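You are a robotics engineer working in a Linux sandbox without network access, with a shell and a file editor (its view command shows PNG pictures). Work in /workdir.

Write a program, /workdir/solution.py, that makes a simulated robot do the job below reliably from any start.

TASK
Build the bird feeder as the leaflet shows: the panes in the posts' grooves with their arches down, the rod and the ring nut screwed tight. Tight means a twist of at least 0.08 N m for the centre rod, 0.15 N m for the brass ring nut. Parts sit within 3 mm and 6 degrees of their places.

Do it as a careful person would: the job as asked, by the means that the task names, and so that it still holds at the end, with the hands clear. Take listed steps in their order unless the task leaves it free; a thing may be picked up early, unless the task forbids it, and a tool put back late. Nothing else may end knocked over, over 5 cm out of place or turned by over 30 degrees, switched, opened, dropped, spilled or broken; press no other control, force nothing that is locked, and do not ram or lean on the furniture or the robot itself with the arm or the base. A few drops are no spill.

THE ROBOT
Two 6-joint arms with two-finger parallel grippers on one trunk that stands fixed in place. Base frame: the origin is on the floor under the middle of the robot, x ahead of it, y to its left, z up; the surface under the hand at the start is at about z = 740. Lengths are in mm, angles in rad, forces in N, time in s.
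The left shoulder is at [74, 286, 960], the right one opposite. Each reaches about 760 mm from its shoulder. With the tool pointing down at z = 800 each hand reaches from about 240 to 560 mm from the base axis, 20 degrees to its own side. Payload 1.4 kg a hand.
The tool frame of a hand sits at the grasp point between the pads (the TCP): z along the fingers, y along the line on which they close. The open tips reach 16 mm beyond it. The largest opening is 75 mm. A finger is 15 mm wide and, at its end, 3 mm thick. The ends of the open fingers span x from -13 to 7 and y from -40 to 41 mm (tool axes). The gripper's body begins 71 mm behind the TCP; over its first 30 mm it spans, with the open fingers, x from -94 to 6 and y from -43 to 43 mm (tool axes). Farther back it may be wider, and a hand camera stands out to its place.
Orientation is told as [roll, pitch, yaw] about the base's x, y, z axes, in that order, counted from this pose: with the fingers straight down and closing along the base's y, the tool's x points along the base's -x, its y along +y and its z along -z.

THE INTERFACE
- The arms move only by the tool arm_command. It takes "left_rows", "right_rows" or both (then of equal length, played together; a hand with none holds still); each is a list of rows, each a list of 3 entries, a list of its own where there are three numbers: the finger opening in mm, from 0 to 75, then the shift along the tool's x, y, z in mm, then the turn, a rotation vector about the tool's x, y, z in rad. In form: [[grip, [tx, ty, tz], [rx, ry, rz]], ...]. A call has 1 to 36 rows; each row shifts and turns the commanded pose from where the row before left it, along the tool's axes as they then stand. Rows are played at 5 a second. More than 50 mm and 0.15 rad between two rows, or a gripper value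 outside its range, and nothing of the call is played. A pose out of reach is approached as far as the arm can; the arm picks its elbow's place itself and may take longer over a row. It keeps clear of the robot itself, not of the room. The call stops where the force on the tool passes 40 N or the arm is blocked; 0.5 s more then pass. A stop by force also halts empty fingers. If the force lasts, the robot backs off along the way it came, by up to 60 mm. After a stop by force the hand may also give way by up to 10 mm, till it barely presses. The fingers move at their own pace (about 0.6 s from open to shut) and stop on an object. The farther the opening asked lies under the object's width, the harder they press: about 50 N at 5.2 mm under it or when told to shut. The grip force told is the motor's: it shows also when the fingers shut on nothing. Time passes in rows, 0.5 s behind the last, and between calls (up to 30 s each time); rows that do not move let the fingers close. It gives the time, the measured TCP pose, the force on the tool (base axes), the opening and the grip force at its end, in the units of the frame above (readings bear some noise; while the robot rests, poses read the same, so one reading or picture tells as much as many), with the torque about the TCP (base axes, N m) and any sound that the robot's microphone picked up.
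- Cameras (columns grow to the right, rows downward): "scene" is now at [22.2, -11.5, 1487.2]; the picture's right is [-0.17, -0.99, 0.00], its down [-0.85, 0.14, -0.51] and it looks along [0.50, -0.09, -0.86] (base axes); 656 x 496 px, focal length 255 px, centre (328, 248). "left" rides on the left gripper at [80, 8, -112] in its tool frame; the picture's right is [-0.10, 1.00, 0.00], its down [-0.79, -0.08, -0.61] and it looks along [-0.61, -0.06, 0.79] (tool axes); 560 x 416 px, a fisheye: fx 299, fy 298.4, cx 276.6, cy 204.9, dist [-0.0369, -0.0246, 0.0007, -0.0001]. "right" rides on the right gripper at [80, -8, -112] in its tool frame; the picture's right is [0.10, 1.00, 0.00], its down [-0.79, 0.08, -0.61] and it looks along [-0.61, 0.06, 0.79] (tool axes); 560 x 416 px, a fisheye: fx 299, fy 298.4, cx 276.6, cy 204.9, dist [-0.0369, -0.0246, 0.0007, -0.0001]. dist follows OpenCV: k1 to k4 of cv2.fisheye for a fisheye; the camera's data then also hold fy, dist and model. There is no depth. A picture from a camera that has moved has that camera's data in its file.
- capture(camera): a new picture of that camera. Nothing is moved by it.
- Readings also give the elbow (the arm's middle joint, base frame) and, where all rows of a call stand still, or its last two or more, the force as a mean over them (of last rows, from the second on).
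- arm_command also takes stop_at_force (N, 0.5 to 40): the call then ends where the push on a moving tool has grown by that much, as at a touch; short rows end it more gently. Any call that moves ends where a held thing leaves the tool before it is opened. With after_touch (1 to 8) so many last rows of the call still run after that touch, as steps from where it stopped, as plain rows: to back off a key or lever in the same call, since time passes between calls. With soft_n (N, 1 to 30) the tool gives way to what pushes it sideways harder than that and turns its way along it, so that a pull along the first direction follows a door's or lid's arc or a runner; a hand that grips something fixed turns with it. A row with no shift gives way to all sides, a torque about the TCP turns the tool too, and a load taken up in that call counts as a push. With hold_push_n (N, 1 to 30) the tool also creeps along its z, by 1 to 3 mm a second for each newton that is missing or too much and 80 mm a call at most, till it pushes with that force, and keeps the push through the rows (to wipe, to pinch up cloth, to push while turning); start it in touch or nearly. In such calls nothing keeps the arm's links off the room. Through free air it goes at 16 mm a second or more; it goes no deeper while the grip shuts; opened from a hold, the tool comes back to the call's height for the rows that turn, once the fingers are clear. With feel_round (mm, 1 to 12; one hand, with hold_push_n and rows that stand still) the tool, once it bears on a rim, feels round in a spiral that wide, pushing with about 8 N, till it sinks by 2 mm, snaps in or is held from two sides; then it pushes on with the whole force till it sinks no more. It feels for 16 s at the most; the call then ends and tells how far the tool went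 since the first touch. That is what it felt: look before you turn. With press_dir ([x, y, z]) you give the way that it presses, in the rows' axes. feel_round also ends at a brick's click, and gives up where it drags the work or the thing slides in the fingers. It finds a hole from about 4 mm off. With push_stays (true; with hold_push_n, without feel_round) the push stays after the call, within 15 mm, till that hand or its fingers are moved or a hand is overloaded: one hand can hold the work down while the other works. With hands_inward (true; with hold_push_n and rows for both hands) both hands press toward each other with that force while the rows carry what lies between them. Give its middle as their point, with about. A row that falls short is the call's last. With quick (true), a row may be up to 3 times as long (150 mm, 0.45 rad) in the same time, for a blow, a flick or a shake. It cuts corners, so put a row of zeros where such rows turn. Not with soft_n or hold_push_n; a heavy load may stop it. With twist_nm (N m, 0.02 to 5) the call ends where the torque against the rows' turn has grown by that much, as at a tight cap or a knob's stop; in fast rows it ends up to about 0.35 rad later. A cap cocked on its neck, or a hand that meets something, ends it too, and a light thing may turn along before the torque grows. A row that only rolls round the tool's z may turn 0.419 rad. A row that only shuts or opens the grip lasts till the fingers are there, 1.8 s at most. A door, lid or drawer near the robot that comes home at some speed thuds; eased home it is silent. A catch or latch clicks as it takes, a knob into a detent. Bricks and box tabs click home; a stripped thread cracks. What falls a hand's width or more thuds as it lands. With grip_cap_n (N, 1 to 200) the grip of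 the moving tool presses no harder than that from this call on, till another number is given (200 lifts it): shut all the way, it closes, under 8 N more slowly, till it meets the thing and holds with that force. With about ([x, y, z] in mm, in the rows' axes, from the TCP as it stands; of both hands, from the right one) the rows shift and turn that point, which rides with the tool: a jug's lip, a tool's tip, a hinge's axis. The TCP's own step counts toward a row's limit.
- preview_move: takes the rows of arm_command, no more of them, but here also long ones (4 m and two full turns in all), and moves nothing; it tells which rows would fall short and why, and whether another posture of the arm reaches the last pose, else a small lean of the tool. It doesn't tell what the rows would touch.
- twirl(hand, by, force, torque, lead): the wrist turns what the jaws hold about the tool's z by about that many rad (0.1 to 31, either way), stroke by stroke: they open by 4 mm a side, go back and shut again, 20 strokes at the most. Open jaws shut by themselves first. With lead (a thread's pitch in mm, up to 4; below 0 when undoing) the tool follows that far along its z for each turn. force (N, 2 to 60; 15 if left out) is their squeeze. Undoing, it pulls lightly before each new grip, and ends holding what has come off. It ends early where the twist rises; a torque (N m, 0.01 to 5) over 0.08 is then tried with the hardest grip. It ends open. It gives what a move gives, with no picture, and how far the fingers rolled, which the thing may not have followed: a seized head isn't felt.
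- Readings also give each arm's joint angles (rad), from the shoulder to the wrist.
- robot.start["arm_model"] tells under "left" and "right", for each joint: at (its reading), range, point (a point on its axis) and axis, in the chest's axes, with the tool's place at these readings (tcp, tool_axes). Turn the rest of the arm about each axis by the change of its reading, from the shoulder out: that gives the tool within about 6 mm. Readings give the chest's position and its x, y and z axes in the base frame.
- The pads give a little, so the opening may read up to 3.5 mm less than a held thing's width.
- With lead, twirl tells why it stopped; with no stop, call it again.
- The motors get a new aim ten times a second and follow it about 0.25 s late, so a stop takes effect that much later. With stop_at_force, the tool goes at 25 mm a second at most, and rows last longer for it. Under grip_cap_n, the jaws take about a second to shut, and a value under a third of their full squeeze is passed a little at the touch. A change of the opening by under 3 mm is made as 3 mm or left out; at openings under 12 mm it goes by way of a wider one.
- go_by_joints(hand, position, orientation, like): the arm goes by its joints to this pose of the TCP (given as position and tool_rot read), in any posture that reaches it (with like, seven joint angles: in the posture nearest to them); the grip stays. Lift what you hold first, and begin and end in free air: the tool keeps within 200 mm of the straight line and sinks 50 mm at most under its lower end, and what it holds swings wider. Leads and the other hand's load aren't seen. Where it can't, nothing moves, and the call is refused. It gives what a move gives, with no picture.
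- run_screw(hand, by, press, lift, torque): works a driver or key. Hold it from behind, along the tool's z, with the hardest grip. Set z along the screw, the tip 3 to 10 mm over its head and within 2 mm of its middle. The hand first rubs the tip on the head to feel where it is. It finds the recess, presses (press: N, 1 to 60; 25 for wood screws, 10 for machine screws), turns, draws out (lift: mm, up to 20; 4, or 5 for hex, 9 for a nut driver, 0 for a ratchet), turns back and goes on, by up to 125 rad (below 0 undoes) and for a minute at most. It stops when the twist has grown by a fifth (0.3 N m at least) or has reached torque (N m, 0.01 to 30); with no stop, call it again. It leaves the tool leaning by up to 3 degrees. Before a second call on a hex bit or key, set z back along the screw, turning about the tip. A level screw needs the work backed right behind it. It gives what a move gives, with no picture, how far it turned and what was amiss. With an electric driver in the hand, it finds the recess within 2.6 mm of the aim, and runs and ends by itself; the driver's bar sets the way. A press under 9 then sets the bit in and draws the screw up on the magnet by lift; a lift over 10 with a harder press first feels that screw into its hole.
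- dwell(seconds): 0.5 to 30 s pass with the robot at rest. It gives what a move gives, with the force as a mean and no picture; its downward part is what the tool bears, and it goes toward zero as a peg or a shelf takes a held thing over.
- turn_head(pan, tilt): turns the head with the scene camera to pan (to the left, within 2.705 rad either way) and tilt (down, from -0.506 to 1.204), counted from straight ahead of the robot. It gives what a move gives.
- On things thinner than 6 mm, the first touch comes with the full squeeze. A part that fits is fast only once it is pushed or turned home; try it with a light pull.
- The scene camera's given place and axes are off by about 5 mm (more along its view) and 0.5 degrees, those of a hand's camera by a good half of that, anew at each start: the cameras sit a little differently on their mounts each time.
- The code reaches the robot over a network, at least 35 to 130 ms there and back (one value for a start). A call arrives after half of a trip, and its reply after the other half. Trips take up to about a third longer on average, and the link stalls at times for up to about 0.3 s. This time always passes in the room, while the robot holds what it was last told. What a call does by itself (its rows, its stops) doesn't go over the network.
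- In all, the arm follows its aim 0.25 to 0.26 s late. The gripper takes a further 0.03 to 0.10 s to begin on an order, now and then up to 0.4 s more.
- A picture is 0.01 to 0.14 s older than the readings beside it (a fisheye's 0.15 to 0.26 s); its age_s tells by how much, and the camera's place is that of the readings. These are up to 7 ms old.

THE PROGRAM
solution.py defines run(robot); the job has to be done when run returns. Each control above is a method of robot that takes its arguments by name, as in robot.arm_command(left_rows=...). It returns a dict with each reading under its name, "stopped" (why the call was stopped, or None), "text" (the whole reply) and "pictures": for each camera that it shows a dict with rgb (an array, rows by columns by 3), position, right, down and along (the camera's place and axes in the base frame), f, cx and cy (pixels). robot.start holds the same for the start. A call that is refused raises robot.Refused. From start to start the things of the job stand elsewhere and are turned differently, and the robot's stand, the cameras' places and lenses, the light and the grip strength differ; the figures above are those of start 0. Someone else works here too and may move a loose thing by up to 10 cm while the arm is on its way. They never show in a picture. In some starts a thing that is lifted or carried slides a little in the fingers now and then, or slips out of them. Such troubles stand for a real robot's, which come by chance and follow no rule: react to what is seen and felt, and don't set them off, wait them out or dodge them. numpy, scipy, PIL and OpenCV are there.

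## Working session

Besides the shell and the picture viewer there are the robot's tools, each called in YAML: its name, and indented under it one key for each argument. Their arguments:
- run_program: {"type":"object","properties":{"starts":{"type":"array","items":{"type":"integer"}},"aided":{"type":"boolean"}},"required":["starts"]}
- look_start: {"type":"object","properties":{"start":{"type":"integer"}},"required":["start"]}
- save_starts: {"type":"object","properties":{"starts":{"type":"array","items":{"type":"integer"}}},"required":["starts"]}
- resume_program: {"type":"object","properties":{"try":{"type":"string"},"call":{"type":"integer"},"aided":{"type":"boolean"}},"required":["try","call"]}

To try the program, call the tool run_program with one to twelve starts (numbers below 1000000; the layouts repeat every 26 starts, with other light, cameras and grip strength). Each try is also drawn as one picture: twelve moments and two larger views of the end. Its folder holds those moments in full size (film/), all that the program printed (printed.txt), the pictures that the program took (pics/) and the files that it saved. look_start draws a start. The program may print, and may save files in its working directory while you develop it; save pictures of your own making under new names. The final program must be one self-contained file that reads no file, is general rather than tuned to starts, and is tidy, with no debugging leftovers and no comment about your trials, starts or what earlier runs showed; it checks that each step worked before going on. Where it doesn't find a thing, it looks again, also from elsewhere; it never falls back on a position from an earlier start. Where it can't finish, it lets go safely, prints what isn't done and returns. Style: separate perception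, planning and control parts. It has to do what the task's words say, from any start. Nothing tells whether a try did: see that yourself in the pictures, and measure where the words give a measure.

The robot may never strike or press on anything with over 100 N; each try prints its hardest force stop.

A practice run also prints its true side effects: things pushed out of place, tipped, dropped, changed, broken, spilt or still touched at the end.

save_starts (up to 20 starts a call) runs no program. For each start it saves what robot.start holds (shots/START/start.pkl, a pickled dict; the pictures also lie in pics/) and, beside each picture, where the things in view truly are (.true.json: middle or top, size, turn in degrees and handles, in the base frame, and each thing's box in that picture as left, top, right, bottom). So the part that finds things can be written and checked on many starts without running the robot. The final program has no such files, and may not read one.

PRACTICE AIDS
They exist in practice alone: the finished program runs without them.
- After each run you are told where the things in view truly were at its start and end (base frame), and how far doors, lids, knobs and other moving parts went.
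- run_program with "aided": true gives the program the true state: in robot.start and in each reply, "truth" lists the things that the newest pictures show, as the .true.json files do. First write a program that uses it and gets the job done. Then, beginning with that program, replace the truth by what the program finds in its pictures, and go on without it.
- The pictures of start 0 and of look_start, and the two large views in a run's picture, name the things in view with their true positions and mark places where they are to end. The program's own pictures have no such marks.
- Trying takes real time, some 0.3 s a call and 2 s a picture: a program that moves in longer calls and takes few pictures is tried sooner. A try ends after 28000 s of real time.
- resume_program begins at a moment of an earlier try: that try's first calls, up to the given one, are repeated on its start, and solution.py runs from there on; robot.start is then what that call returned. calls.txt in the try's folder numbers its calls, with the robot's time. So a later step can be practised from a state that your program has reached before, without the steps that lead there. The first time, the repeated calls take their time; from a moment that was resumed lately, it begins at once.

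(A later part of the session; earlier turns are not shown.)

```bash
cd /workdir; cat src/e_arm.py src/f_world.py src/g_find.py
```

```text
# ======================================================================================================================
# Perception: the arms, and the joint estimate of their errors and of the things' places
# ======================================================================================================================

class Arm:
    """An arm as a chain of nodes. Its readings follow the nominal chain, its true pose the calibrated one."""

    OFFSET, RISE, UPPER, FORE, WRIST, TOOL = 20.0, 41.0, 264.0, vec(-60, 0, 245), 74.0, vec(43.9, 0, 166.4)
    STIFFNESS = vec(80, 80, 80, 11, 10, 10)
    MOST_BEND = 2.7

    def __init__(self, name, start):
        model = start["arm_model"][name]
        self.name, self.side = name, 1 if name == "left" else -1
        self.real = [i for i, (low, high) in enumerate(model["range"]) if high > low]
        self.low, self.high = np.array(model["range"])[self.real].T
        self.high[2] = self.MOST_BEND
        self.foot = np.add(model["point"][0], start["chest position"])
        self.axes = np.array([-self.side * Z, Y, Y, Y, -self.side * X, Y])
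        flange = turn(X * self.side * PI / 2) @ pose(self.TOOL)
        self.nominal = [pose(self.foot), shift(self.OFFSET, 0, self.RISE), pose(Z * self.UPPER), pose(self.FORE),
                        pose(Z * self.WRIST), pose(), flange]
        limbs = {1: limb_shape(((0, 0, 0), (0, 0, self.UPPER + 20), 42)),
                 2: limb_shape(((-55, 0, -10), self.FORE, 36)),
                 3: limb_shape(((0, -36, 0), (0, 36, 0), 32), ((-92, 0, self.WRIST), (-30, 0, self.WRIST), 30),
                               ((-30, 0, 0), (-55, 0, 50), 26))}
        self.links, self.joints, parent = [], [], None
        for i in range(6):
            self.links.append(Node(self.nominal[i], parent))
            parent = Node(pose(), self.links[-1], limbs.get(i), "arm")
            self.joints.append(parent)
        self.tool = Node(flange, parent, gripper_shape(), "gripper")
        self.fingers = [Node(pose(), self.tool, finger_shape(side), "finger") for side in (1, -1)]
        self.case = Node(pose(), self.tool, camera_shape(self.side), "camera")
        self.body = [self.joints[i] for i in limbs] + [self.tool, self.case] + self.fingers
        self.q, self.gap, self.held = np.zeros(6), 0.0, None
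        self.read(start)
        self.camera = Node(inv(self.reading) @ camera_pose(start["pictures"][name]), self.tool)

    def read(self, reply):
        self.q = np.array(reply[self.name + "_joint angles"])[self.real]
        self.gap = float(reply[self.name + "_finger_gap"])
        self.reading = self.forward(self.q, nominal=True)
        for joint, axis, angle in zip(self.joints, self.axes, self.q):
            joint.t = turn(axis * angle)
        for finger, side in zip(self.fingers, (1, -1)):
            finger.t = shift(0, side * self.gap / 2, 0)

    def frames(self, q, nominal=False):
        """The six joints' frames and the tool's, for any array of postures."""
        q = np.asarray(q, float)
        links = self.nominal if nominal else [node.t for node in self.links + [self.tool]]
        frames, t = [], np.eye(4)
        for i, axis in enumerate(self.axes):
            k = np.zeros((4, 4))
            k[:3, :3] = cross(axis, np.eye(3)).T
            angle = q[..., i, None, None]
            t = t @ links[i] @ (np.eye(4) + np.sin(angle) * k + (1 - np.cos(angle)) * (k @ k))
            frames.append(t)
        return frames + [t @ links[6]]

    def forward(self, q, nominal=False):
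        return self.frames(q, nominal)[6]

    def jacobian(self, q):
        """How the TCP shifts and the tool turns, in the base's axes, for each joint."""
        frames = self.frames(q)
        axes = np.array([t[:3, :3] @ axis for t, axis in zip(frames, self.axes)])
        return np.vstack([cross(axes, frames[6][:3, 3] - np.array(frames)[:6, :3, 3]).T, axes.T])

    def _solve(self, t):
        """The nominal chain's postures for an array of tool poses; out of reach, the elbow is straight."""
        wrist = t[..., :3, 3] - t[..., :3, :3] @ self.TOOL - self.foot
        yaw = np.arctan2(wrist[..., 1], wrist[..., 0])
        c, s = np.cos(yaw)[..., None], np.sin(yaw)[..., None]
        ahead, aside, up = c * t[..., 0, :3] + s * t[..., 1, :3], c * t[..., 1, :3] - s * t[..., 0, :3], t[..., 2, :3]
        swing = np.arccos(np.clip(-self.side * aside[..., 2], -1, 1))
        pitch = (np.arctan2(ahead[..., 2], up[..., 2]) + PI / 2) % (2 * PI) - PI / 2
        c, s = np.cos(pitch), np.sin(pitch)
        roll = np.arctan2(-(ahead[..., 0] * s + up[..., 0] * c) * np.cos(swing)
                          - self.side * aside[..., 0] * np.sin(swing), ahead[..., 0] * c - up[..., 0] * s)
        u = np.hypot(wrist[..., 0], wrist[..., 1]) - self.OFFSET - self.WRIST * s
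        v = wrist[..., 2] - self.RISE - self.WRIST * c
        fore = norm(self.FORE)
        bend = np.arccos(np.clip((u * u + v * v - self.UPPER ** 2 - fore ** 2) / (2 * self.UPPER * fore), -1, 1))
        shoulder = np.arctan2(u, v) - np.arctan2(fore * np.sin(bend), self.UPPER + fore * np.cos(bend))
        elbow = bend + math.atan2(-self.FORE[0], self.FORE[2])
        return np.stack([-self.side * yaw, shoulder, elbow, pitch - shoulder - elbow, swing, roll], -1)

    def inverse(self, t, rounds=4):
        """The postures that truly bring the tool to an array of poses, and how far each keeps from the limits."""
        t = np.asarray(t, float)
        aim = t
        for _ in range(rounds):
            q = self._solve(aim)
            error = inv_all(self.forward(q)) @ t
            aim = self.forward(q, nominal=True) @ error
        q = self._solve(aim)
        return q, self.room(q)

    def room(self, q):
        """How far postures keep from the joints' limits and from a straight elbow."""
        straight = math.atan2(-self.FORE[0], self.FORE[2]) + 0.15
        return np.minimum(np.minimum(q - self.low, self.high - q).min(-1), (q[..., 2] - straight) / 2)


class Estimate:
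    """The covariance of the errors of all uncertain nodes: links, camera mounts and things."""

    def __init__(self):
        self.slots, self.covariance = {}, np.zeros((0, 0))

    def doubt(self, node, spread, afresh=False, axes=None):
        """Adds uncertainty to a node: a spread along and round its own axes, or those of a pose in its frame."""
        if node not in self.slots:
            self.slots[node] = slice(len(self.covariance), len(self.covariance) + 6)
            self.covariance = np.pad(self.covariance, (0, 6))
        slot = self.slots[node]
        if afresh:
            self.covariance[slot] = self.covariance[:, slot] = 0
        root = (np.eye(6) if axes is None else adjoint(axes)) * spread
        self.covariance[slot, slot] += root @ root.T

    def fade(self, node, mean, keep, spread):
        """Lets a node's error, which is drawn anew from place to place, relax toward its mean."""
        slot = self.slots[node]
        node.t = between(mean, node.t, keep)
        self.covariance[slot] *= keep
        self.covariance[:, slot] *= keep
        self.doubt(node, np.multiply(spread, math.sqrt(1 - keep ** 2)))

    def _columns(self, node, reference):
        """How the errors move a node, in its own axes, as seen from a reference (None for the room)."""
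        back, columns = inv(node.world()), np.zeros((6, len(self.covariance)))
        for sign, link in ((1, node), (-1, reference)):
            while link is not None:
                if link in self.slots:
                    columns[:, self.slots[link]] += sign * adjoint(back @ link.world())
                link = link.parent
        return columns

    def spread(self, node, reference=None):
        columns = self._columns(node, reference)
        return columns @ self.covariance @ columns.T

    def learn(self, node, reference, before, change, after):
        """Takes in that a node's pose, seen from a reference, went from a covariance to another by some change."""
        goal = relative(node, reference) @ step(change)
        columns = self._columns(node, reference)
        gain = self.covariance @ columns.T @ np.linalg.inv(before)
        errors = gain @ change
        goal = goal @ step(columns @ errors - change)
        for _ in range(2):
            for each, slot in self.slots.items():
                each.t = each.t @ step(errors[slot])
            errors = gain @ offset(relative(node, reference), goal)
        self.covariance -= gain @ (before - after) @ gain.T
        self.covariance = (self.covariance + self.covariance.T) / 2

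    def tell(self, node, reference, t, spread):
        """Takes in that a node has pose t in a reference's frame, with a spread along and round its own axes."""
        before = self.spread(node, reference) + 1e-9 * np.eye(6)
        gain = before @ np.linalg.inv(before + np.diag(np.square(spread)))
        self.learn(node, reference, before, gain @ offset(relative(node, reference), t), before - gain @ before)

    def rehang(self, node, parent):
        """Hangs a node on another parent, where it is now."""
        slot, columns = self.slots[node], self._columns(node, parent)
        rows = columns @ self.covariance
        self.covariance[slot], self.covariance[:, slot] = rows, rows.T
        self.covariance[slot, slot] = rows @ columns.T
        node.t, node.parent = relative(node, parent), parent


class Thing(Node):
    """A part or a holder. It has to be lifted by depth to come free; seat is its place once it is built in."""

    def __init__(self, kind, t, parent=None, depth=0.0):
        super().__init__(t, parent, kind.shape, kind.name)
        self.kind, self.depth, self.seat = kind, depth, None

    def middle(self):
        return carry(self.world(), self.shape.middle)


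class World:
    """The robot and the things as far as they are known, and how pictures improve on that."""

    SLACK = vec(0.15, 0.15, 0.15, 0.001, 0.001, 0.001)
    PLAY = vec(0.45, 0.45, 0.45, 0.0015, 0.0015, 0.0015)

    def __init__(self, start):
        self.estimate, self.things, self.zones, self.sides = Estimate(), [], [], None
        self.left, self.right = self.arms = [Arm(name, start) for name in ("left", "right")]
        self.plate = Node(pose(), None, plate_shape(), "plate")
        self.head = Node(camera_pose(start["pictures"]["scene"]))
        self.head_camera = Node(pose(), self.head)
        self.estimate.doubt(self.head_camera, (5, 5, 8, 0.009, 0.009, 0.009))
        for arm in self.arms:
            for i, (link, axis) in enumerate(zip(arm.links, arm.axes)):
                turns = (0.003 if i else 0.013) + 0.03 * np.abs(axis)
                self.estimate.doubt(link, np.r_[(0.5, 0.5, 0.5) if i else (6, 4, 2), turns])
            self.estimate.doubt(arm.tool, self.PLAY)
            self.estimate.doubt(arm.camera, (2.2, 2.2, 2.2, 0.004, 0.004, 0.004))
            view = self.view(arm.name, start["pictures"][arm.name])
            for finger in arm.fingers:
                self.measure(view, finger)

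    def read(self, reply):
        for arm in self.arms:
            before = arm.q
            arm.read(reply)
            moved = np.abs(arm.q - before).max()
            if moved > 0.003:
                self.estimate.fade(arm.tool, arm.nominal[6], 0.85 * math.exp(-moved / 0.4), self.PLAY)

    def view(self, name, picture):
        if name == "scene":
            self.head.t = camera_pose(picture)
            return View(picture, self.head_camera)
        return View(picture, (self.left if name == "left" else self.right).camera)

    def other(self, arm):
        return self.left if arm is self.right else self.right

    def holder(self, thing):
        return next((arm for arm in self.arms if arm.held is thing), None)

    def of_kind(self, *kinds):
        return [thing for thing in self.things if thing.kind in kinds]

    @property
    def base(self):
        return self.of_kind(BASE)[0]

    def lay(self, thing, t, spread, twist):
        """Takes a thing to lie at pose t, give or take a level shift and a turn round the upright."""
        thing.t, thing.parent, thing.depth = t, None, 0.0
        level = pose(thing.shape.middle, t[:3, :3].T)
        self.estimate.doubt(thing, (spread, spread, 0.1, 0.001, 0.001, twist), True, level)
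        if t[2, 2] < 0.9:
            self.estimate.doubt(thing, (0.3, 0.3, 0.3, 0.03, 0.01, 0.03), axes=pose(thing.shape.middle))

    def stand(self, thing, holder, t, depth):
        """Takes a thing to stand in a holder, with some play."""
        thing.t, thing.parent, thing.depth = t, holder, depth
        self.estimate.doubt(thing, (0.8, 0.8, 0.4, 0.02, 0.02, 0.02), True)

    def grasped(self, hold, thing):
        """Takes in that a hand has shut on a thing: the pads have centred it and turned it square to them."""
        self.estimate.rehang(thing, hold.arm.tool)
        slip = offset(hold.grasp, inv(thing.t)) * (1, 0, 1, 0, 1, 0)
        thing.t = inv(hold.grasp @ step(slip))
        self.estimate.doubt(thing, (1.2, 0.6, 1.2, 0.02, 0.04, 0.03), True, inv(thing.t))
        hold.arm.held = thing

    def released(self, arm, parent, spread):
        """Takes in that a hand has let go of its thing, which now rests on a parent."""
        thing, arm.held = arm.held, None
        self.estimate.rehang(thing, parent)
        self.estimate.doubt(thing, spread)

    def unsure(self, node, reference=None):
        """How far a node may be from where it is thought to be."""
        return math.sqrt(np.linalg.eigvalsh(self.estimate.spread(node, reference)[:3, :3])[-1])

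    def solids(self):
        return self.things + [self.plate] + self.left.body + self.right.body

    def blinds(self):
        """All that may hide a thing from a camera."""
        return [node for node in self.solids() if node.name != "camera"]

    def try_fit(self, views, thing):
        """Fits a thing in some views, within what is known of it: (share of edges found, surprise, the fit's result)."""
        estimate, others = self.estimate, self.blinds()
        camera = views[0].node
        before = estimate.spread(thing, camera) + np.diag(self.SLACK ** 2)
        belief = Belief(thing, before)
        reach, twist = pixel_doubt(views[0], thing, before)
        if reach > 4:
            turns = np.linspace(-twist, twist, 2 * int(twist / 0.03) + 1) if twist > 0.03 else (0.0,)
            slide_into_place(views[0], [thing], [belief], others, min(round(reach), 36), turns)
        traces, _ = fit([(view, thing) for view in views], [belief], others, (7, 5, 3, 2) if reach > 8 else (4, 3, 2))
        count = sum(len(trace.points) for trace in traces)
        share = sum(trace.share() * len(trace.points) for trace in traces) / (count + 6)
        change = offset(belief.mean, thing.t)
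        thing.t = belief.mean
        return share, change @ belief.weight @ change, (thing, camera, before, change, belief.covariance)

    def measure(self, view, thing, least=0.5):
        """Improves the estimate by a thing's edges in a view; tells whether the thing was seen where it should be."""
        share, surprise, result = self.try_fit([view], thing)
        if share < least or surprise > 40:
            return False
        self.estimate.learn(*result)
        return True


def pixel_doubt(view, thing, covariance):
    """How far, in pixels, a thing may show from where it is expected, and how far turned."""
    t, middle = thing.world(), thing.shape.middle
    sight = carry(inv(t), view.eye()) - middle
    moves = adjoint(pose(-middle))
    covariance = moves @ covariance @ moves.T
    across = np.eye(3) - np.outer(unit(sight), unit(sight))
    slide = math.sqrt(np.linalg.eigvalsh(across @ covariance[:3, :3] @ across)[-1])
    twist = math.sqrt(unit(sight) @ covariance[3:, 3:] @ unit(sight))
    return 3 * slide * view.focal[0] / norm(sight), min(3 * twist, 0.3)


# ======================================================================================================================
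# Perception: finding things by colour and silhouette
# ======================================================================================================================

# For each colour: the range of hue (degrees), of saturation, and of brightness against the table's.
COLOURS = {"red": (-47, -10, 0.27, 9, -9, 9), "copper": (-52, -20, 0.35, 9, -9, 9), "wood": (-71, -47, 0.22, 9, -9, 9),
           "yellow": (-100, -70, 0.5, 9, -9, 9), "brass": (-105, -66, 0.25, 9, -9, 9),
           "green": (-178, -120, 0.17, 9, -9, 0.1), "glass": (-195, -110, 0.12, 9, 0.08, 9),
           "blue": (-240, -205, 0.36, 9, -9, 0), "table": (-245, -195, 0.13, 0.33, -0.8, 0.3),
           "steel": (-270, 90, 0, 0.11, -0.6, 9), "paper": (-270, 90, 0, 0.14, 0.15, 9)}


class Ground:
    """A view laid out on the table's plane, in square cells: which of them are in sight, and their colours."""

    def __init__(self, view, low, high, cell, robot):
        self.low, self.cell, self.eye = np.asarray(low, float), cell, view.eye()
        x, y = np.meshgrid(np.arange(low[0], high[0], cell), np.arange(low[1], high[1], cell))
        self.points = np.stack([x, y, np.full_like(x, TABLE)], -1)
        pixels = view.project(self.points)
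        self.seen = view.inside(pixels, 2)
        coarse = self.points[::3, ::3]
        hidden = np.zeros(coarse.shape[:2], np.uint8)
        for node in robot:
            back = inv(node.world())
            swell = 15.0 if node.name == "arm" else 0.5 + 0.012 * norm(carry(back, self.eye))
            eye, points = carry(back, self.eye), carry(back, coarse.reshape(-1, 3))
            if in_front(node.shape, eye, points):
                hidden |= node.shape.hides(eye, points, swell).reshape(hidden.shape)
        hidden = cv2.dilate(np.kron(hidden, np.ones((3, 3), np.uint8)), np.ones((3, 3), np.uint8))
        self.seen &= hidden[:x.shape[0], :x.shape[1]] == 0
        r, g, b = np.moveaxis(np.log(view.sample(pixels) + 8), -1, 0)
        tones, usual = np.stack([r - g, b - g, g], -1), vec(-0.17, 0.13, 5.0)
        table = self.seen & (np.abs(tones - usual) < (0.13, 0.11, 0.4)).all(-1)
        if table.sum() > 0.1 * self.seen.sum() + 50:
            tones += usual - np.median(tones[table], 0)
        self.hue = (np.degrees(np.arctan2(tones[..., 1], tones[..., 0])) + 270) % 360 - 270
        self.saturation, self.light = np.hypot(tones[..., 0], tones[..., 1]), tones[..., 2] - usual[2]

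    def mask(self, colour):
        mask = self.seen.copy()
        for values, (low, high) in zip((self.hue, self.saturation, self.light), np.reshape(COLOURS[colour], (3, 2))):
            mask &= (values >= low) & (values <= high)
        return mask.astype(np.uint8)

    def _outlines(self, shape, t):
        """The convex outlines, in cells, that a shape's solids cover."""
        outlines = []
        for _, corners, _ in shape.solids:
            sight = carry(t, corners) - self.eye
            cast = self.eye[:2] + sight[:, :2] * (TABLE - self.eye[2]) / np.minimum(sight[:, 2:], -20)
            outlines.append(cv2.convexHull(((cast - self.low) / self.cell).astype(np.float32))[:, 0])
        return outlines

    @staticmethod
    def _paint(outlines, origin, size):
        image = np.zeros(size[::-1], np.uint8)
        for outline in outlines:
            cv2.fillConvexPoly(image, np.rint(8 * (outline - origin)).astype(np.int32), 1, cv2.LINE_8, 3)
        return image

    def cover(self, node, margin=3.0):
        """Takes the cells out of sight that a known thing covers; on wood, what has a vivid colour still shows."""
        covered = self._paint(self._outlines(node.shape, node.world()), 0, self.seen.shape[::-1])
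        covered = cv2.dilate(covered, disc(margin / self.cell)) > 0
        if node.shape.colour == "wood":
            covered &= (self.mask("green") | self.mask("blue")) == 0
        self.seen &= ~covered

    def match(self, mask, shape, t, reach):
        """The best overlap of a shape's silhouette with a mask, within reach of pose t: (score, pose)."""
        outlines = self._outlines(shape, t)
        ring = max(2, round(5 / self.cell))
        origin = np.floor(np.vstack(outlines).min(0)).astype(int) - ring
        size = np.ceil(np.vstack(outlines).max(0)).astype(int) + ring + 1 - origin
        if size.max() > 400:
            return 0.0, t
        inner = self._paint(outlines, origin, tuple(size))
        border = cv2.dilate(inner, disc(ring)) - inner
        reach = np.ceil(np.divide(reach, self.cell)).astype(int) * np.ones(2, int)
        move = np.c_[np.eye(2), reach - origin]
        colour, seen = (cv2.warpAffine(image, move, tuple(size + 2 * reach), flags=cv2.INTER_NEAREST)
                        for image in (mask, self.seen.view(np.uint8)))
        hit, spill, shown = (cv2.matchTemplate(image, kernel, cv2.TM_CCORR)
                             for image, kernel in ((colour, inner), (colour, border), (seen, inner)))
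        score = hit / (0.6 * shown + 0.4 * inner.sum() + spill)
        row, column = np.unravel_index(score.argmax(), score.shape)
        return float(score.max()), shift(*(vec(column, row) - reach) * self.cell, 0) @ t

    def locate(self, shape, rests):
        """The poses at which a shape best explains the patches of its colour: [(score, pose)], the best first.

        Each rest is a pose of the shape over the table's origin, and the turn after which it looks the same.
        """
        mask = self.mask(shape.colour)
        count, labels, boxes, _ = cv2.connectedComponentsWithStats(cv2.dilate(mask, disc(6 / self.cell)))
        least = 0.15 * ConvexHull(carry(rests[0][0], shape.solids[0][1])[:, :2]).volume / self.cell ** 2
        found = []
        for label in np.flatnonzero(np.bincount(labels[mask > 0], minlength=count) > max(least, 6)):
            middle = np.r_[self.low + (boxes[label, :2] + boxes[label, 2:4] / 2) * self.cell, TABLE]
            reach = boxes[label, 2:4] * self.cell / 2
            for rest, period in rests:
                height = carry(rest, shape.middle)[2]
                spot = middle + (self.eye - middle) * height / (self.eye[2] - TABLE) - carry(rest, shape.middle)
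                pivot = spot + carry(rest, shape.middle)
                yaws = np.arange(0, period, 0.2) if period else [0]
                score, t = max((self.match(mask, shape, spun(pose(spot) @ rest, pivot, yaw), reach) for yaw in yaws),
                               key=first)
                for yaws in ((-0.07, 0, 0.07), (-0.025, 0, 0.025)):
                    score, t = max((self.match(mask, shape, spun(t, carry(t, shape.middle), yaw), 12)
                                    for yaw in (yaws if period else [0])), key=first)
                found.append((score * (1 if rest is rests[0][0] else 0.85), t))
        return sorted(found, key=first, reverse=True)

    def table_sides(self):
        """Between which values of y the table lies."""
        band = (self.points[0, :, 0] > 200) & (self.points[0, :, 0] < 650)
        share = self.mask("table")[:, band].sum(1) / (self.seen[:, band].sum(1) + 10)
        on = np.flatnonzero(cv2.blur(share[:, None], (1, 5))[:, 0] > 0.3)
        return self.points[on[[0, -1]], 0, 1] if len(on) else self.points[[0, -1], 0, 1]

    def leaflet(self, sides):
        """The ends of the lower edge of the sheet that stands on the table, if there is one."""
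        x, y = self.points[..., 0], self.points[..., 1]
        paper = self.mask("paper") & (x > 450) & (x < 900) & (y > sides[0] + 20) & (y < sides[1] - 20)
        paper = cv2.morphologyEx(paper, cv2.MORPH_CLOSE, disc(10 / self.cell))
        paper = cv2.morphologyEx(paper, cv2.MORPH_OPEN, disc(10 / self.cell))
        _, labels, boxes, _ = cv2.connectedComponentsWithStats(paper)
        if len(boxes) < 2 or boxes[1:, 4].max() * self.cell ** 2 < 8000:
            return None
        sheet = self.points[labels == 1 + boxes[1:, 4].argmax()]
        foot = sheet[sheet[:, 0] < sheet[:, 0].min() + 60]
        return foot[:, 0].min(), foot[:, 1].min(), foot[:, 1].max()


def disc(radius):
    return cv2.getStructuringElement(cv2.MORPH_ELLIPSE, (2 * round(radius) + 1,) * 2)


def first(pair):
    return pair[0]


def mark_bounds(world, ground):
    """Notes the table's sides, and as zones to keep out of: the neighbouring tables and the leaflet."""
    world.sides = ground.table_sides()
    boxes = [((300, world.sides[0] - 30, TABLE), (1200, -1500, 950)), ((300, world.sides[1] + 30, TABLE), (1200, 1500, 950))]
    leaflet = ground.leaflet(world.sides)
    if leaflet:
        boxes.append(((leaflet[0] - 5, leaflet[1] - 10, TABLE), (leaflet[0] + 200, leaflet[2] + 10, 1060)))
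    world.zones = [Node(pose(), None, zone_shape(*box), "zone") for box in boxes]


def unexplained(world, view, middle, reach, cell, sought=None):
    """The part of the table round a point that a view shows, without what is known to be there."""
    low, high = np.maximum(middle[:2] - reach, (150, -900)), np.minimum(middle[:2] + reach, (900, 1000))
    ground = Ground(view, low, high, cell, [node for node in world.blinds() if node not in world.things])
    if world.sides is None:
        mark_bounds(world, ground)
    x, y = ground.points[..., 0], ground.points[..., 1]
    ground.seen &= (y > world.sides[0] - 40) & (y < world.sides[1] + 10)
    for zone in world.zones[2:]:
        ground.seen &= (x < zone.shape.low[0] + 5) | (y < zone.shape.low[1])
    for thing in world.things:
        if sought is None or not thing.hangs_on(sought):
            ground.cover(thing, 6)
    return ground


def candidates(world, ground, kind):
    """Where a thing of some kind may be, by its silhouette: [(score, pose, holder or None)], the best first."""
    if kind in (POST_RACK, PANE_RACK):
        part, _, places = STOCK[kind]
        found = [(score, t, None) for score, t in ground.locate(joined_shape(part.shape, places), [(pose(), PI)])]
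    else:
        found = [(score, t, None) for score, t in ground.locate(kind.shape, kind.rests)]
    if kind is PERCH:
        for block, slot in itertools.product(world.of_kind(PERCH_BLOCK), PERCH_SLOTS):
            found.append((ground.match(ground.mask("green"), kind.shape, block.world() @ slot, 8)[0] + 0.1, slot, block))
    return sorted((each for each in found if each[0] > 0.3), key=first, reverse=True)


def put(world, thing, t, holder, spread):
    """Takes a thing to be at a candidate's place."""
    if holder:
        world.stand(thing, holder, t, PIN)
    else:
        world.lay(thing, t, spread, 0.01 + 0.4 * spread / max(thing.shape.radius, 20))


WANTED = {POST_RACK: 1, PANE_RACK: 1, BASE: 1, PERCH_BLOCK: 1, FRAME: 1, ROD_BLOCK: 1, ROOF: 1, CONE: 1, PERCH: 4,
          CUP: 2, WASHER: 1, NUT: 1, ROD: 1, POST: 4, PANE: 4}


def missing(world):
    return [kind for kind, count in WANTED.items() if len(world.of_kind(kind)) < count]


def survey(world, view, middle, reach, cell):
    """Adds the missing things that a view shows round a point."""
    ground = unexplained(world, view, middle, reach, cell)
    for kind in missing(world):
        while kind in missing(world):
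            found = candidates(world, ground, kind)
            if not found:
                break
            _, t, holder = found[0]
            if kind in STOCK:
                t = flat(*t[:3, 3], wrap(yaw_of(t), 2 * PI / kind.folds))
            added = [Thing(kind, t)]
            put(world, added[0], t, holder, 4 * cell)
            if kind in STOCK:
                part, depth, places = STOCK[kind]
                for place in places:
                    added.append(Thing(part, place))
                    world.stand(added[-1], added[0], place, depth)
            world.things += added
            if kind.shape.radius > 70:
                world.measure(view, added[0])
            for thing in added:
                ground.cover(thing, 8)


def rediscover(world, view, thing):
    """Looks for a thing round where it was thought to be; tells whether it was found, and takes in where."""
    was, trials = thing.middle(), []
    ground = unexplained(world, view, was, 130 + thing.shape.radius, 1.5 + thing.shape.radius / 150, thing)
    kept = thing.t, thing.parent, thing.depth
    for score, t, holder in candidates(world, ground, thing.kind)[:4]:
        put(world, thing, t, holder, 3.0)
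        share = world.try_fit([view], thing)[0]
        if share > 0.45:
            trials.append((score + share - norm(thing.middle() - was) / 500, t, holder))
    if trials:
        put(world, thing, *max(trials, key=first)[1:], 3.0)
        return world.measure(view, thing, 0.45)
    thing.t, thing.parent, thing.depth = kept
    return False
```

```bash
cd /workdir; cat src/i_route.py src/j_grasp.py src/k_site.py
```

```text
# ======================================================================================================================
# Planning: clearance, routes and places to look from
# ======================================================================================================================

class Trouble(Exception):
    """Something did not go as planned; the step has to be thought out anew."""


class Room:
    """The obstacles as they stand at one moment, over the table."""

    FAR = 25.0

    def __init__(self, nodes):
        self.nodes = nodes
        self.backs = inv_all(np.array([node.world() for node in nodes]))
        self.lows = np.array([node.shape.low for node in nodes])[:, None]
        self.highs = np.array([node.shape.high for node in nodes])[:, None]

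    def gaps(self, shape, poses):
        """How far a shape keeps from the obstacles at each of some poses, up to FAR."""
        middles = poses[:, :3, :3] @ shape.middle + poses[:, :3, 3]
        local = middles @ self.backs[:, :3, :3].transpose(0, 2, 1) + self.backs[:, None, :3, 3]
        near = np.linalg.norm(local - np.clip(local, self.lows, self.highs), axis=-1) < shape.radius + self.FAR
        least, beads = np.full(len(poses), self.FAR), shape.beads
        for m in np.flatnonzero(near.any(1)):
            rows = np.flatnonzero(near[m] & (least > -3))
            t = self.backs[m] @ poses[rows]
            points = beads[:, :3] @ t[:, :3, :3].transpose(0, 2, 1) + t[:, None, :3, 3]
            reach = self.FAR + beads[:, 3].max()
            row, bead = np.nonzero(((points > self.lows[m] - reach) & (points < self.highs[m] + reach)).all(-1))
            if len(row):
                np.minimum.at(least, rows[row], self.nodes[m].shape.distance(points[row, bead]) - beads[bead, 3])
        return least

    def gaps_over_table(self, shape, poses):
        heights = (poses[:, 2, :3] @ shape.corners.T).min(1) + poses[:, 2, 3] - TABLE
        return np.minimum(heights - 1, self.gaps(shape, poses))

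    def clearance(self, arm, postures, gap, load=None):
        """How far an arm keeps from everything in each posture; load is a held shape and its pose in the tool."""
        frames = arm.frames(postures)
        tool = frames[6]
        hand = hand_parts(arm, tool, gap) + ([(load[0], tool @ load[1])] if load else [])
        limbs = [(arm.joints[i].shape, frames[i]) for i in (1, 2, 3)]
        least = np.min([self.gaps_over_table(shape, poses) for shape, poses in hand + limbs], 0)
        upper_arm, back = Room([Node(pose(), None, arm.joints[1].shape)]), inv_all(frames[1])
        return np.min([least] + [upper_arm.gaps(shape, back @ poses) for shape, poses in hand], 0)


def hand_parts(arm, tools, gap):
    """The shapes of a hand and their poses, for an array of tool poses and one opening or one for each."""
    parts = [(arm.tool.shape, tools), (arm.case.shape, tools)]
    for finger, side in zip(arm.fingers, (1, -1)):
        poses = tools.copy()
        poses[:, :3, 3] += side * np.reshape(gap, (-1, 1)) / 2 * tools[:, :3, 1]
        parts.append((finger.shape, poses))
    return parts


def room_for(world, arm, without=()):
    """What an arm has to keep clear of."""
    nodes = world.solids() + world.zones
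    return Room([n for n in nodes if not n.hangs_on(arm.links[0]) and not any(n is other for other in without)])


def load_of(arm):
    return arm.held and (arm.held.shape, arm.held.t)


def travel(a, b):
    """A measure, in mm, of the way between postures."""
    return np.linalg.norm((a - b) * (380, 380, 380, 300, 300, 280), axis=-1)


def moved_by(t, shifts):
    """A pose, or an array of poses, shifted in the room's axes."""
    shifts = np.asarray(shifts, float)
    moved = np.array(np.broadcast_to(t, np.broadcast_shapes(t.shape[:-2], shifts.shape[:-1]) + (4, 4)))
    moved[..., :3, 3] += shifts
    return moved


def folded(arm, heading):
    """A posture with the hand drawn in, high up and pointing down."""
    return vec(-arm.side * heading, 0.0, 1.55, 1.35, PI / 2, 0.0)


def via_postures(arm, ends, rng):
    """Postures that may lead round obstacles between two others."""
    postures = []
    for q in ends:
        t = arm.forward(q)
        inward = unit((arm.foot - t[:3, 3]) * (1, 1, 0))
        ways = [Z, Z + 0.8 * inward, -t[:3, 2], inward + 0.3 * Z]
        poses = moved_by(t, [way * length for way in ways for length in (35, 90, 170)])
        raised, room = arm.inverse(poses, 2)
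        postures += list(raised[room > 0.02]) + [folded(arm, -arm.side * q[0])]
        postures += [q - vec(0, back, 0, 0, 0, 0) for back in (0.2, 0.45)]
    blend = ends[0] + rng.uniform(-0.1, 1.1, (24, 1)) * (ends[1] - ends[0])
    postures += list(blend + rng.normal((0, -0.35, 0, 0, 0, 0), (0.2, 0.2, 0.3, 0.3, 0.25, 0.4), (24, 6)))
    postures = np.array(postures)
    return postures[arm.room(postures) > 0.02]


def plan_route(room, arm, start, goal, gap, load):
    """A dense, clear path of postures from one to another, and the clearance along it."""
    ends = np.array([start, goal])
    at_ends = room.clearance(arm, ends, gap, load)

    def leg(a, b, margin):
        postures = np.linspace(a, b, int(travel(a, b) / 14) + 2)
        clear = room.clearance(arm, postures, gap, load)
        needed = np.minimum(margin, (at_ends - 1.5 + 0.008 * margin * travel(postures[:, None], ends)).min(1))
        return (postures, clear) if (clear >= needed).all() else None

    direct = leg(start, goal, 18)
    if direct:
        return [direct]
    for seed, margin in enumerate((18, 10, 4, 2)):
        vias = via_postures(arm, ends, np.random.default_rng(seed))
        nodes = np.vstack([ends, vias[room.clearance(arm, vias, gap, load) > margin / 2]])
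        costs, legs = travel(nodes[:, None], nodes) + 100, {}
        while len(legs) < 70:
            total, before = dijkstra(costs, indices=1, return_predecessors=True)
            if total[0] > 1e5:
                break
            chain = [0]
            while chain[-1] != 1:
                chain.append(before[chain[-1]])
            for a, b in zip(chain, chain[1:]):
                if (a, b) not in legs:
                    legs[a, b] = leg(nodes[a], nodes[b], margin)
                if legs[a, b] is None:
                    costs[a, b] = costs[b, a] = 1e6
                    break
            else:
                return [legs[pair] for pair in zip(chain, chain[1:])]
    raise Trouble("no clear way for the %s arm" % arm.name)


def paced(arm, postures, top):
    """The postures, a row apart, that run along a dense path from rest to rest, at up to top mm a row."""
    tools = arm.forward(postures, nominal=True)
    turns = np.linalg.norm(np.diff(tools[:, :3, :3], axis=0), axis=(1, 2)) / math.sqrt(2)
    way = np.r_[0, np.cumsum(np.maximum(np.linalg.norm(np.diff(tools[:, :3, 3], axis=0), axis=1), 330 * turns) + 1e-6)]
    s = np.linspace(0, way[-1], 200)
    top = np.interp(s, way, np.broadcast_to(top, way.shape))
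    speed = np.sqrt((top[None] ** 2 + 30 * np.abs(s[:, None] - s)).min(1))
    speed = np.minimum(speed, np.sqrt(30 * np.minimum(s, way[-1] - s) + 25))
    time = np.r_[0, np.cumsum(np.diff(s) * 2 / (speed[1:] + speed[:-1]))]
    at = np.interp(np.linspace(0, time[-1], math.ceil(time[-1]) + 1)[1:], time, s)
    return np.stack([np.interp(at, way, column) for column in postures.T], 1)


def straight(arm, a, b):
    """The dense path of postures that takes the tool straight from pose a to pose b."""
    way = offset(a, b)
    count = int(max(norm(way[:3]) / 8, norm(way[3:]) / 0.04)) + 2
    postures, room = arm.inverse([a @ step(way * share) for share in np.linspace(0, 1, count)])
    if room[1:].min() < -0.01:
        raise Trouble("out of the %s arm's reach" % arm.name)
    return postures


def first_clear(order, check, batch=24, most=400):
    """The first of some candidates, given by their indices, that passes a check made in batches; or None."""
    for begin in range(0, min(len(order), most), batch):
        chosen = order[begin:begin + batch]
        passed = check(chosen)
        if passed.any():
            return chosen[passed.argmax()]
    return None


def plan_look(world, arm, point, distance, rng, wish=None, ignoring=()):
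    """A posture from which the hand's camera sees a point; wish gives the cost of postures and lines of sight."""
    count = 1000
    heading = math.atan2(*(point - arm.foot)[1::-1])
    yaws, leans, rolls = rng.uniform((-1.7, -0.35, -0.7), (1.7, 1.0, 0.7), (count, 3)).T
    turns = Rotation.from_euler("ZYX", np.c_[heading + yaws, -leans, rolls]).as_matrix() @ TOOL_DOWN
    sight = turns @ arm.camera.t[:3, :3] @ unit(vec(0, -0.3, 1))
    distances = distance * (1 + rng.uniform(0, 1, (count, 1)) ** 2)
    eyes = point - sight * distances
    tools = np.tile(pose(), (count, 1, 1))
    tools[:, :3, :3], tools[:, :3, 3] = turns, eyes - turns @ arm.camera.t[:3, 3]
    postures, room = arm.inverse(tools, 2)
    cost = distances[:, 0] / distance + (wish(postures, sight) if wish else travel(postures, arm.q) / 800 + sight[:, 2])
    space = room_for(world, arm)
    blinds = [node for node in space.nodes if node.name != "zone" and not any(node is other for other in ignoring)]

    def check(chosen):
        clear = space.clearance(arm, postures[chosen], 75, load_of(arm)) > 20
        for node in blinds:
            back = inv(node.world())
            near = carry(back, point + (eyes[chosen] - point) * 0.1)
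            if in_front(node.shape, carry(back, point), carry(back, eyes[chosen])):
                clear &= [not node.shape.hides(a, b[None])[0] for a, b in zip(near, carry(back, eyes[chosen]))]
        return clear

    order = np.flatnonzero(room > 0.08)
    best = first_clear(order[np.argsort(cost[order])], check)
    if best is None:
        raise Trouble("no place to look from for the %s arm" % arm.name)
    return postures[best]


# ======================================================================================================================
# Planning: grasps
# ======================================================================================================================

BACK_OFF, TAKE_GAP, LEAVE_GAP, LIFT = 35.0, 12.0, 8.0, 12.0


class Hold:
    """A way to hold a thing: the arm, the tool's pose in the thing's frame, and the width between the pads."""

    def __init__(self, arm, grasp, width):
        self.arm, self.grasp, self.width = arm, grasp, width


def strain(room):
    """The cost of a posture that keeps so far from the limits."""
    return np.where(room > 0.03, 0.06 / np.maximum(room, 0.03), np.inf)


def tightness(clearance):
    return np.where(clearance > 0, 1 / (1 + np.maximum(clearance, 0) / 2), np.inf)


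def still_room(world, without=()):
    """The obstacles that stay when the arms are out of the way."""
    nodes = [thing for thing in world.things if thing not in without and not world.holder(thing)]
    return Room(nodes + world.zones + [world.plate])


def grasp_costs(arm, room, kind, t, grasps, gaps, rise):
    """The cost of each grasp for taking or leaving a thing at pose t, from where it is lifted by rise.

    The hand has to come in along its z with the given gap, clear of the thing and of all else.
    """
    tools, gaps = (t @ grasps).reshape(-1, 4, 4), np.broadcast_to(gaps, grasps.shape[:-2]).ravel()
    stages = [tools, tools @ shift(0, 0, -BACK_OFF), moved_by(tools, rise * Z)]
    stages += [moved_by(tools, height * Z) for height in np.arange(35, rise - 10, 35)]
    postures, margins = arm.inverse(stages, 1)
    costs = strain(margins.min(0))
    with_thing = Room(room.nodes + [Node(t, None, kind.shape)])
    for i, stage in enumerate(postures):
        rows = np.flatnonzero(np.isfinite(costs))
        if len(rows):
            cost = tightness((with_thing if i < 2 else room).clearance(arm, stage[rows], gaps[rows]))
            costs[rows] += cost if i == 0 else 0.3 * cost
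    return costs.reshape(grasps.shape[:-2])


def all_grasps(kind):
    """A kind's grasps in each of its spins."""
    return kind.spins[:, None] @ kind.grasps


def take_costs(world, arm, thing, without=()):
    kind = thing.kind
    return grasp_costs(arm, still_room(world, (thing, *without)), kind, thing.world(), all_grasps(kind),
                       kind.widths + TAKE_GAP, thing.depth + LIFT) + kind.costs


def seat_costs(world, arm, thing, seat, grasps, widths):
    kind = thing.kind
    t = world.base.world() @ seat @ shift(0, 0, kind.fall)
    return grasp_costs(arm, still_room(world, [thing]), kind, t, grasps, widths + LEAVE_GAP, kind.entry - kind.fall + LIFT)


def cheapest(costs):
    return np.unravel_index(np.argmin(costs), np.shape(costs))


def plan_seating(world, arm, seats):
    """The cheapest of some seats for what an arm holds, turned as the thing is to sit: (cost, seat, its pose)."""
    thing = arm.held
    grasps = thing.kind.spins @ inv(thing.t)
    costs = [seat_costs(world, arm, thing, seat, grasps, arm.gap) for seat in seats]
    i, spin = cheapest(costs)
    return costs[i][spin], seats[i], seats[i] @ thing.kind.spins[spin]


def seating_options(world, arm, thing, seats):
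    """The cost of each of a kind's grasps for putting a thing in the best of some seats."""
    kind = thing.kind
    return np.min([seat_costs(world, arm, thing, seat, all_grasps(kind), kind.widths) for seat in seats], (0, 1))


def arm_nodes(arm, q, gap):
    """An arm's parts as they would stand in some posture."""
    frames = arm.frames(q[None])
    parts = hand_parts(arm, frames[6], gap) + [(arm.joints[i].shape, frames[i]) for i in (1, 2, 3)]
    return [Node(poses[0], None, shape) for shape, poses in parts]


def hands_apart(hold, taker, grasps, widths):
    """How far a second hand keeps from one that holds a thing, while the one comes in and the other leaves."""
    tools = np.array([hold.grasp, hold.grasp @ shift(0, 0, -BACK_OFF / 2)])
    parts = hand_parts(hold.arm, tools, [hold.width, hold.width + LEAVE_GAP])
    giver = Room([Node(t, None, shape) for shape, poses in parts for t in poses])
    return np.min([giver.gaps(shape, poses) for back in (0, BACK_OFF / 2)
                   for shape, poses in hand_parts(taker, grasps @ shift(0, 0, -back), widths + TAKE_GAP)], 0)


def plan_hand_over(world, thing, hold, wishes, rng):
    """Where and how the other hand takes a thing over; wishes are the costs of the kind's grasps for it.

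    Gives (cost, the giver's posture, the taker's hold), or None.
    """
    kind, giver, taker = thing.kind, hold.arm, world.other(hold.arm)
    spin, index = np.nonzero(np.broadcast_to(np.isfinite(wishes), all_grasps(kind).shape[:2]))
    if not len(index):
        return None
    grasps, widths = all_grasps(kind)[spin, index], kind.widths[index]
    costs = wishes[index] + kind.costs[index] + tightness(hands_apart(hold, taker, grasps, widths) - 2)
    costs += 1 + grasps[:, :3, 2] @ hold.grasp[:3, 2]
    best = np.argsort(costs)[:min(40, np.isfinite(costs).sum())]
    if not len(best):
        return None
    grasps, widths, costs = grasps[best], widths[best], costs[best]

    count = 500
    tools = np.tile(pose(), (count, 1, 1))
    tools[:, :3, 3] = rng.uniform((280, -220, 850), (580, 220, 1080), (count, 3))
    angles = rng.uniform((-2.0, 0.0, -2.0), (0.3, 1.7, 2.0), (count, 3)) * (giver.side, -1, 1)
    tools[:, :3, :3] = Rotation.from_euler("ZYZ", angles).as_matrix() @ TOOL_DOWN
    giving, margins = giver.inverse([tools, tools @ shift(0, 0, -BACK_OFF)], 1)
    away = np.linalg.norm(tools[:, :2, 3] - world.base.world()[:2, 3], axis=1)
    own = strain(margins.min(0)) + np.clip((190 - away) / 100, 0, 1) + (tools[:, 2, 3] - 850) / 400
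    room = still_room(world, [thing])
    rows = np.flatnonzero(np.isfinite(own))
    rows = rows[room.clearance(giver, giving[0, rows], hold.width, (kind.shape, inv(hold.grasp))) > 20]
    taken = (tools[rows] @ inv(hold.grasp))[:, None] @ grasps
    taking, margins = taker.inverse([taken, taken @ shift(0, 0, -BACK_OFF)], 1)
    total = own[rows, None] + costs + strain(margins.min(0))
    for i, j in zip(*np.unravel_index(np.argsort(total, None)[:min(60, np.isfinite(total).sum())], total.shape)):
        limbs = Room(arm_nodes(giver, giving[0, rows[i]], hold.width)[4:] + room.nodes)
        if limbs.clearance(taker, taking[:, i, j], widths[j] + TAKE_GAP).min() > 20:
            return total[i, j], giving[0, rows[i]], Hold(taker, grasps[j], widths[j])
    return None


def plan_take(world, thing, seats, rng):
    """How to take a thing: so that it can go straight to a seat, else by a hand-over, else anyhow. None if not at all."""
    kind = thing.kind
    takes = np.array([take_costs(world, arm, thing) for arm in world.arms])

    def hold(choice):
        return Hold(world.arms[choice[0]], all_grasps(kind)[choice[1:]], kind.widths[choice[2]])

    if not np.isfinite(takes).any():
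        return None
    if seats:
        wishes = np.array([seating_options(world, arm, thing, seats) for arm in world.arms])
        direct = takes + wishes[:, None]
        if direct.min() < 4.5:
            return hold(cheapest(direct))
        choices = [(direct.min(), cheapest(direct))]
        varied = takes + rng.uniform(0, 0.5, takes.shape) + np.where(np.isfinite(wishes[::-1].min(1)), 0, 9)[:, None, None]
        for choice in zip(*np.unravel_index(np.argsort(varied, None)[:min(6, np.isfinite(takes).sum())], takes.shape)):
            over = plan_hand_over(world, thing, hold(choice), wishes[1 - choice[0]], rng)
            if over:
                choices.append((takes[choice] + over[0], choice))
        if np.isfinite(min(choices, key=first)[0]):
            return hold(min(choices, key=first)[1])
    return hold(cheapest(takes))


def plan_pairing(world, things, seats):
    """The seat for the first of some like things, chosen so that all of them can be put in with the least trouble."""
    kind = things[0].kind
    takes = np.array([[take_costs(world, arm, thing, things[:i]).min(0) for arm in world.arms]
                      for i, thing in enumerate(things)])
    puts = np.array([[seating_options(world, arm, things[0], [seat]) for arm in world.arms] for seat in seats])
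    direct = (takes[:, None] + puts).min((2, 3))
    handed = 4 + (takes.min(2)[:, None] + (puts + kind.costs).min(2)[:, ::-1]).min(2)
    costs = np.minimum(np.minimum(direct, handed), 15)
    order = min(itertools.permutations(range(len(seats)), len(things)), key=lambda way: costs[range(len(way)), way].sum())
    return seats[order[0]]


def plan_spot(world, arm, keep_off, rng, near=None):
    """A free place on the table, in easy reach, where an arm can put down what it holds; keep_off is a Room."""
    thing, count = arm.held, 1500
    spots = rng.uniform((215, world.sides[0] + 60, -PI), (560, world.sides[1] - 60, PI), (count, 3))
    rests = [rest @ spin for rest, _ in thing.kind.rests for spin in thing.kind.spins]
    rest = min(rests, key=lambda t: (t @ inv(thing.t))[2, 2].round(1))
    poses = np.array([flat(x, y, TABLE, yaw) for x, y, yaw in spots]) @ rest
    postures, margins = arm.inverse(poses @ inv(thing.t), 1)
    near = thing.middle() if near is None else near
    costs = strain(margins) + np.linalg.norm(poses[:, :2, 3] - near[:2], axis=1) / 300
    costs += np.maximum(np.linalg.norm(poses[:, :2, 3] - arm.foot[:2], axis=1) - 380, 0) / 100
    room = still_room(world, [thing])

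    def check(chosen):
        free = np.minimum(room.gaps(thing.shape, poses[chosen]), keep_off.gaps(thing.shape, poses[chosen])) > 22
        for i in np.flatnonzero(free):
            free[i] = grasp_costs(arm, room, thing.kind, poses[chosen[i]], inv(thing.t)[None], arm.gap + 16, 40)[0] < 3
            if free[i]:
                break
        return free

    best = first_clear(np.argsort(costs)[:np.isfinite(costs).sum()], check)
    if best is None:
        raise Trouble("no free place for the " + thing.name)
    return poses[best]


# ======================================================================================================================
# Planning: the place to build at
# ======================================================================================================================

SITE_X = 320.0


def fixed_room(world):
    holders = world.of_kind(PERCH_BLOCK, *STOCK)
    return Room([thing for thing in world.things if any(map(thing.hangs_on, holders))] + world.zones + [world.plate])


def plan_site(world):
    """Where both arms reach all of the feeder: square to the robot, and as near to its middle as the holders allow."""
    yaw = round(yaw_of(world.base.t) / (PI / 2)) * PI / 2
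    sites = np.array([flat(SITE_X, y, TABLE, yaw) for y in range(0, 250, 5)])
    return sites[np.argmax(fixed_room(world).gaps(BASE.shape, sites) > 11)]


def sliding(a, b):
    """The poses that the base goes through from a to b."""
    way = offset(a, b)
    return np.array([between(a, b, share) for share in np.linspace(0, 1, int(norm(way[:3]) / 10 + abs(way[5]) * 15) + 2)])


def plan_slide(world, site):
    """The poses that the base goes through to a site, past the holders."""
    start, room, ways = world.base.t, fixed_room(world), []
    least = min(8, room.gaps(BASE.shape, start[None])[0] - 2)
    for share, aside, turned in itertools.product((0.0, 0.3, 0.6), (0, 15, 35, 60), (0.3, 1.0)):
        yaw = yaw_of(start) + turned * wrap(yaw_of(site) - yaw_of(start))
        x, y = between(start, site, share)[:2, 3]
        via = flat(x, max(y, site[1, 3]) + aside if aside else y, TABLE, yaw)
        ways.append(np.vstack([sliding(start, via), sliding(via, site)[1:]]))
    for way in [sliding(start, site)] + sorted(ways, key=len):
        if room.gaps(BASE.shape, way).min() > least:
            return way
    raise Trouble("no way for the base past the holders")


def swept_room(way):
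    """The space that the base needs on its way and at its end."""
    around = zone_shape((-145, -115, 0), (145, 115, RIM))
    return Room([Node(t, None, BASE.shape) for t in way[::3]] + [Node(way[-1], None, around)])


def in_the_way(world, way):
    room, fixed = swept_room(way), fixed_room(world).nodes
    loose = [thing for thing in world.things if not thing.hangs_on(world.base) and thing not in fixed]
    return [thing for thing in loose if room.gaps(thing.shape, thing.world()[None])[0] < 12]


def plan_drag(world, way):
    """The hold on the base's rim that takes it farthest along a way, and through how many of its poses."""
    room, best = still_room(world, [world.base]), []
    grasps = all_grasps(BASE).reshape(-1, 4, 4)
    widths, along = np.tile(BASE.widths, 2), unit(way[-1, :3, 3] - way[0, :3, 3])
    lever = np.abs(cross((way[0] @ grasps)[:, :3, 3] - way[0, :3, 3], along)[:, 2])
    for arm in world.arms:
        costs = np.array([grasp_costs(arm, room, BASE, t, grasps, widths + TAKE_GAP, 0) for t in way[::2]])
        costs = np.maximum.accumulate(costs, 0)
        total = costs + np.tile(BASE.costs, 2) + lever / 60 + 6 * np.linspace(1, 0, len(costs))[:, None]
        if len(costs) > 1:
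            total[0] = np.inf
        reached, i = cheapest(total)
        count = len(way) if reached == len(costs) - 1 else 2 * reached + 1
        best.append((total[reached, i], Hold(arm, grasps[i], widths[i]), count))
    if not np.isfinite(min(best, key=first)[0]):
        raise Trouble("no hold on the base")
    return min(best, key=first)[1:]
```

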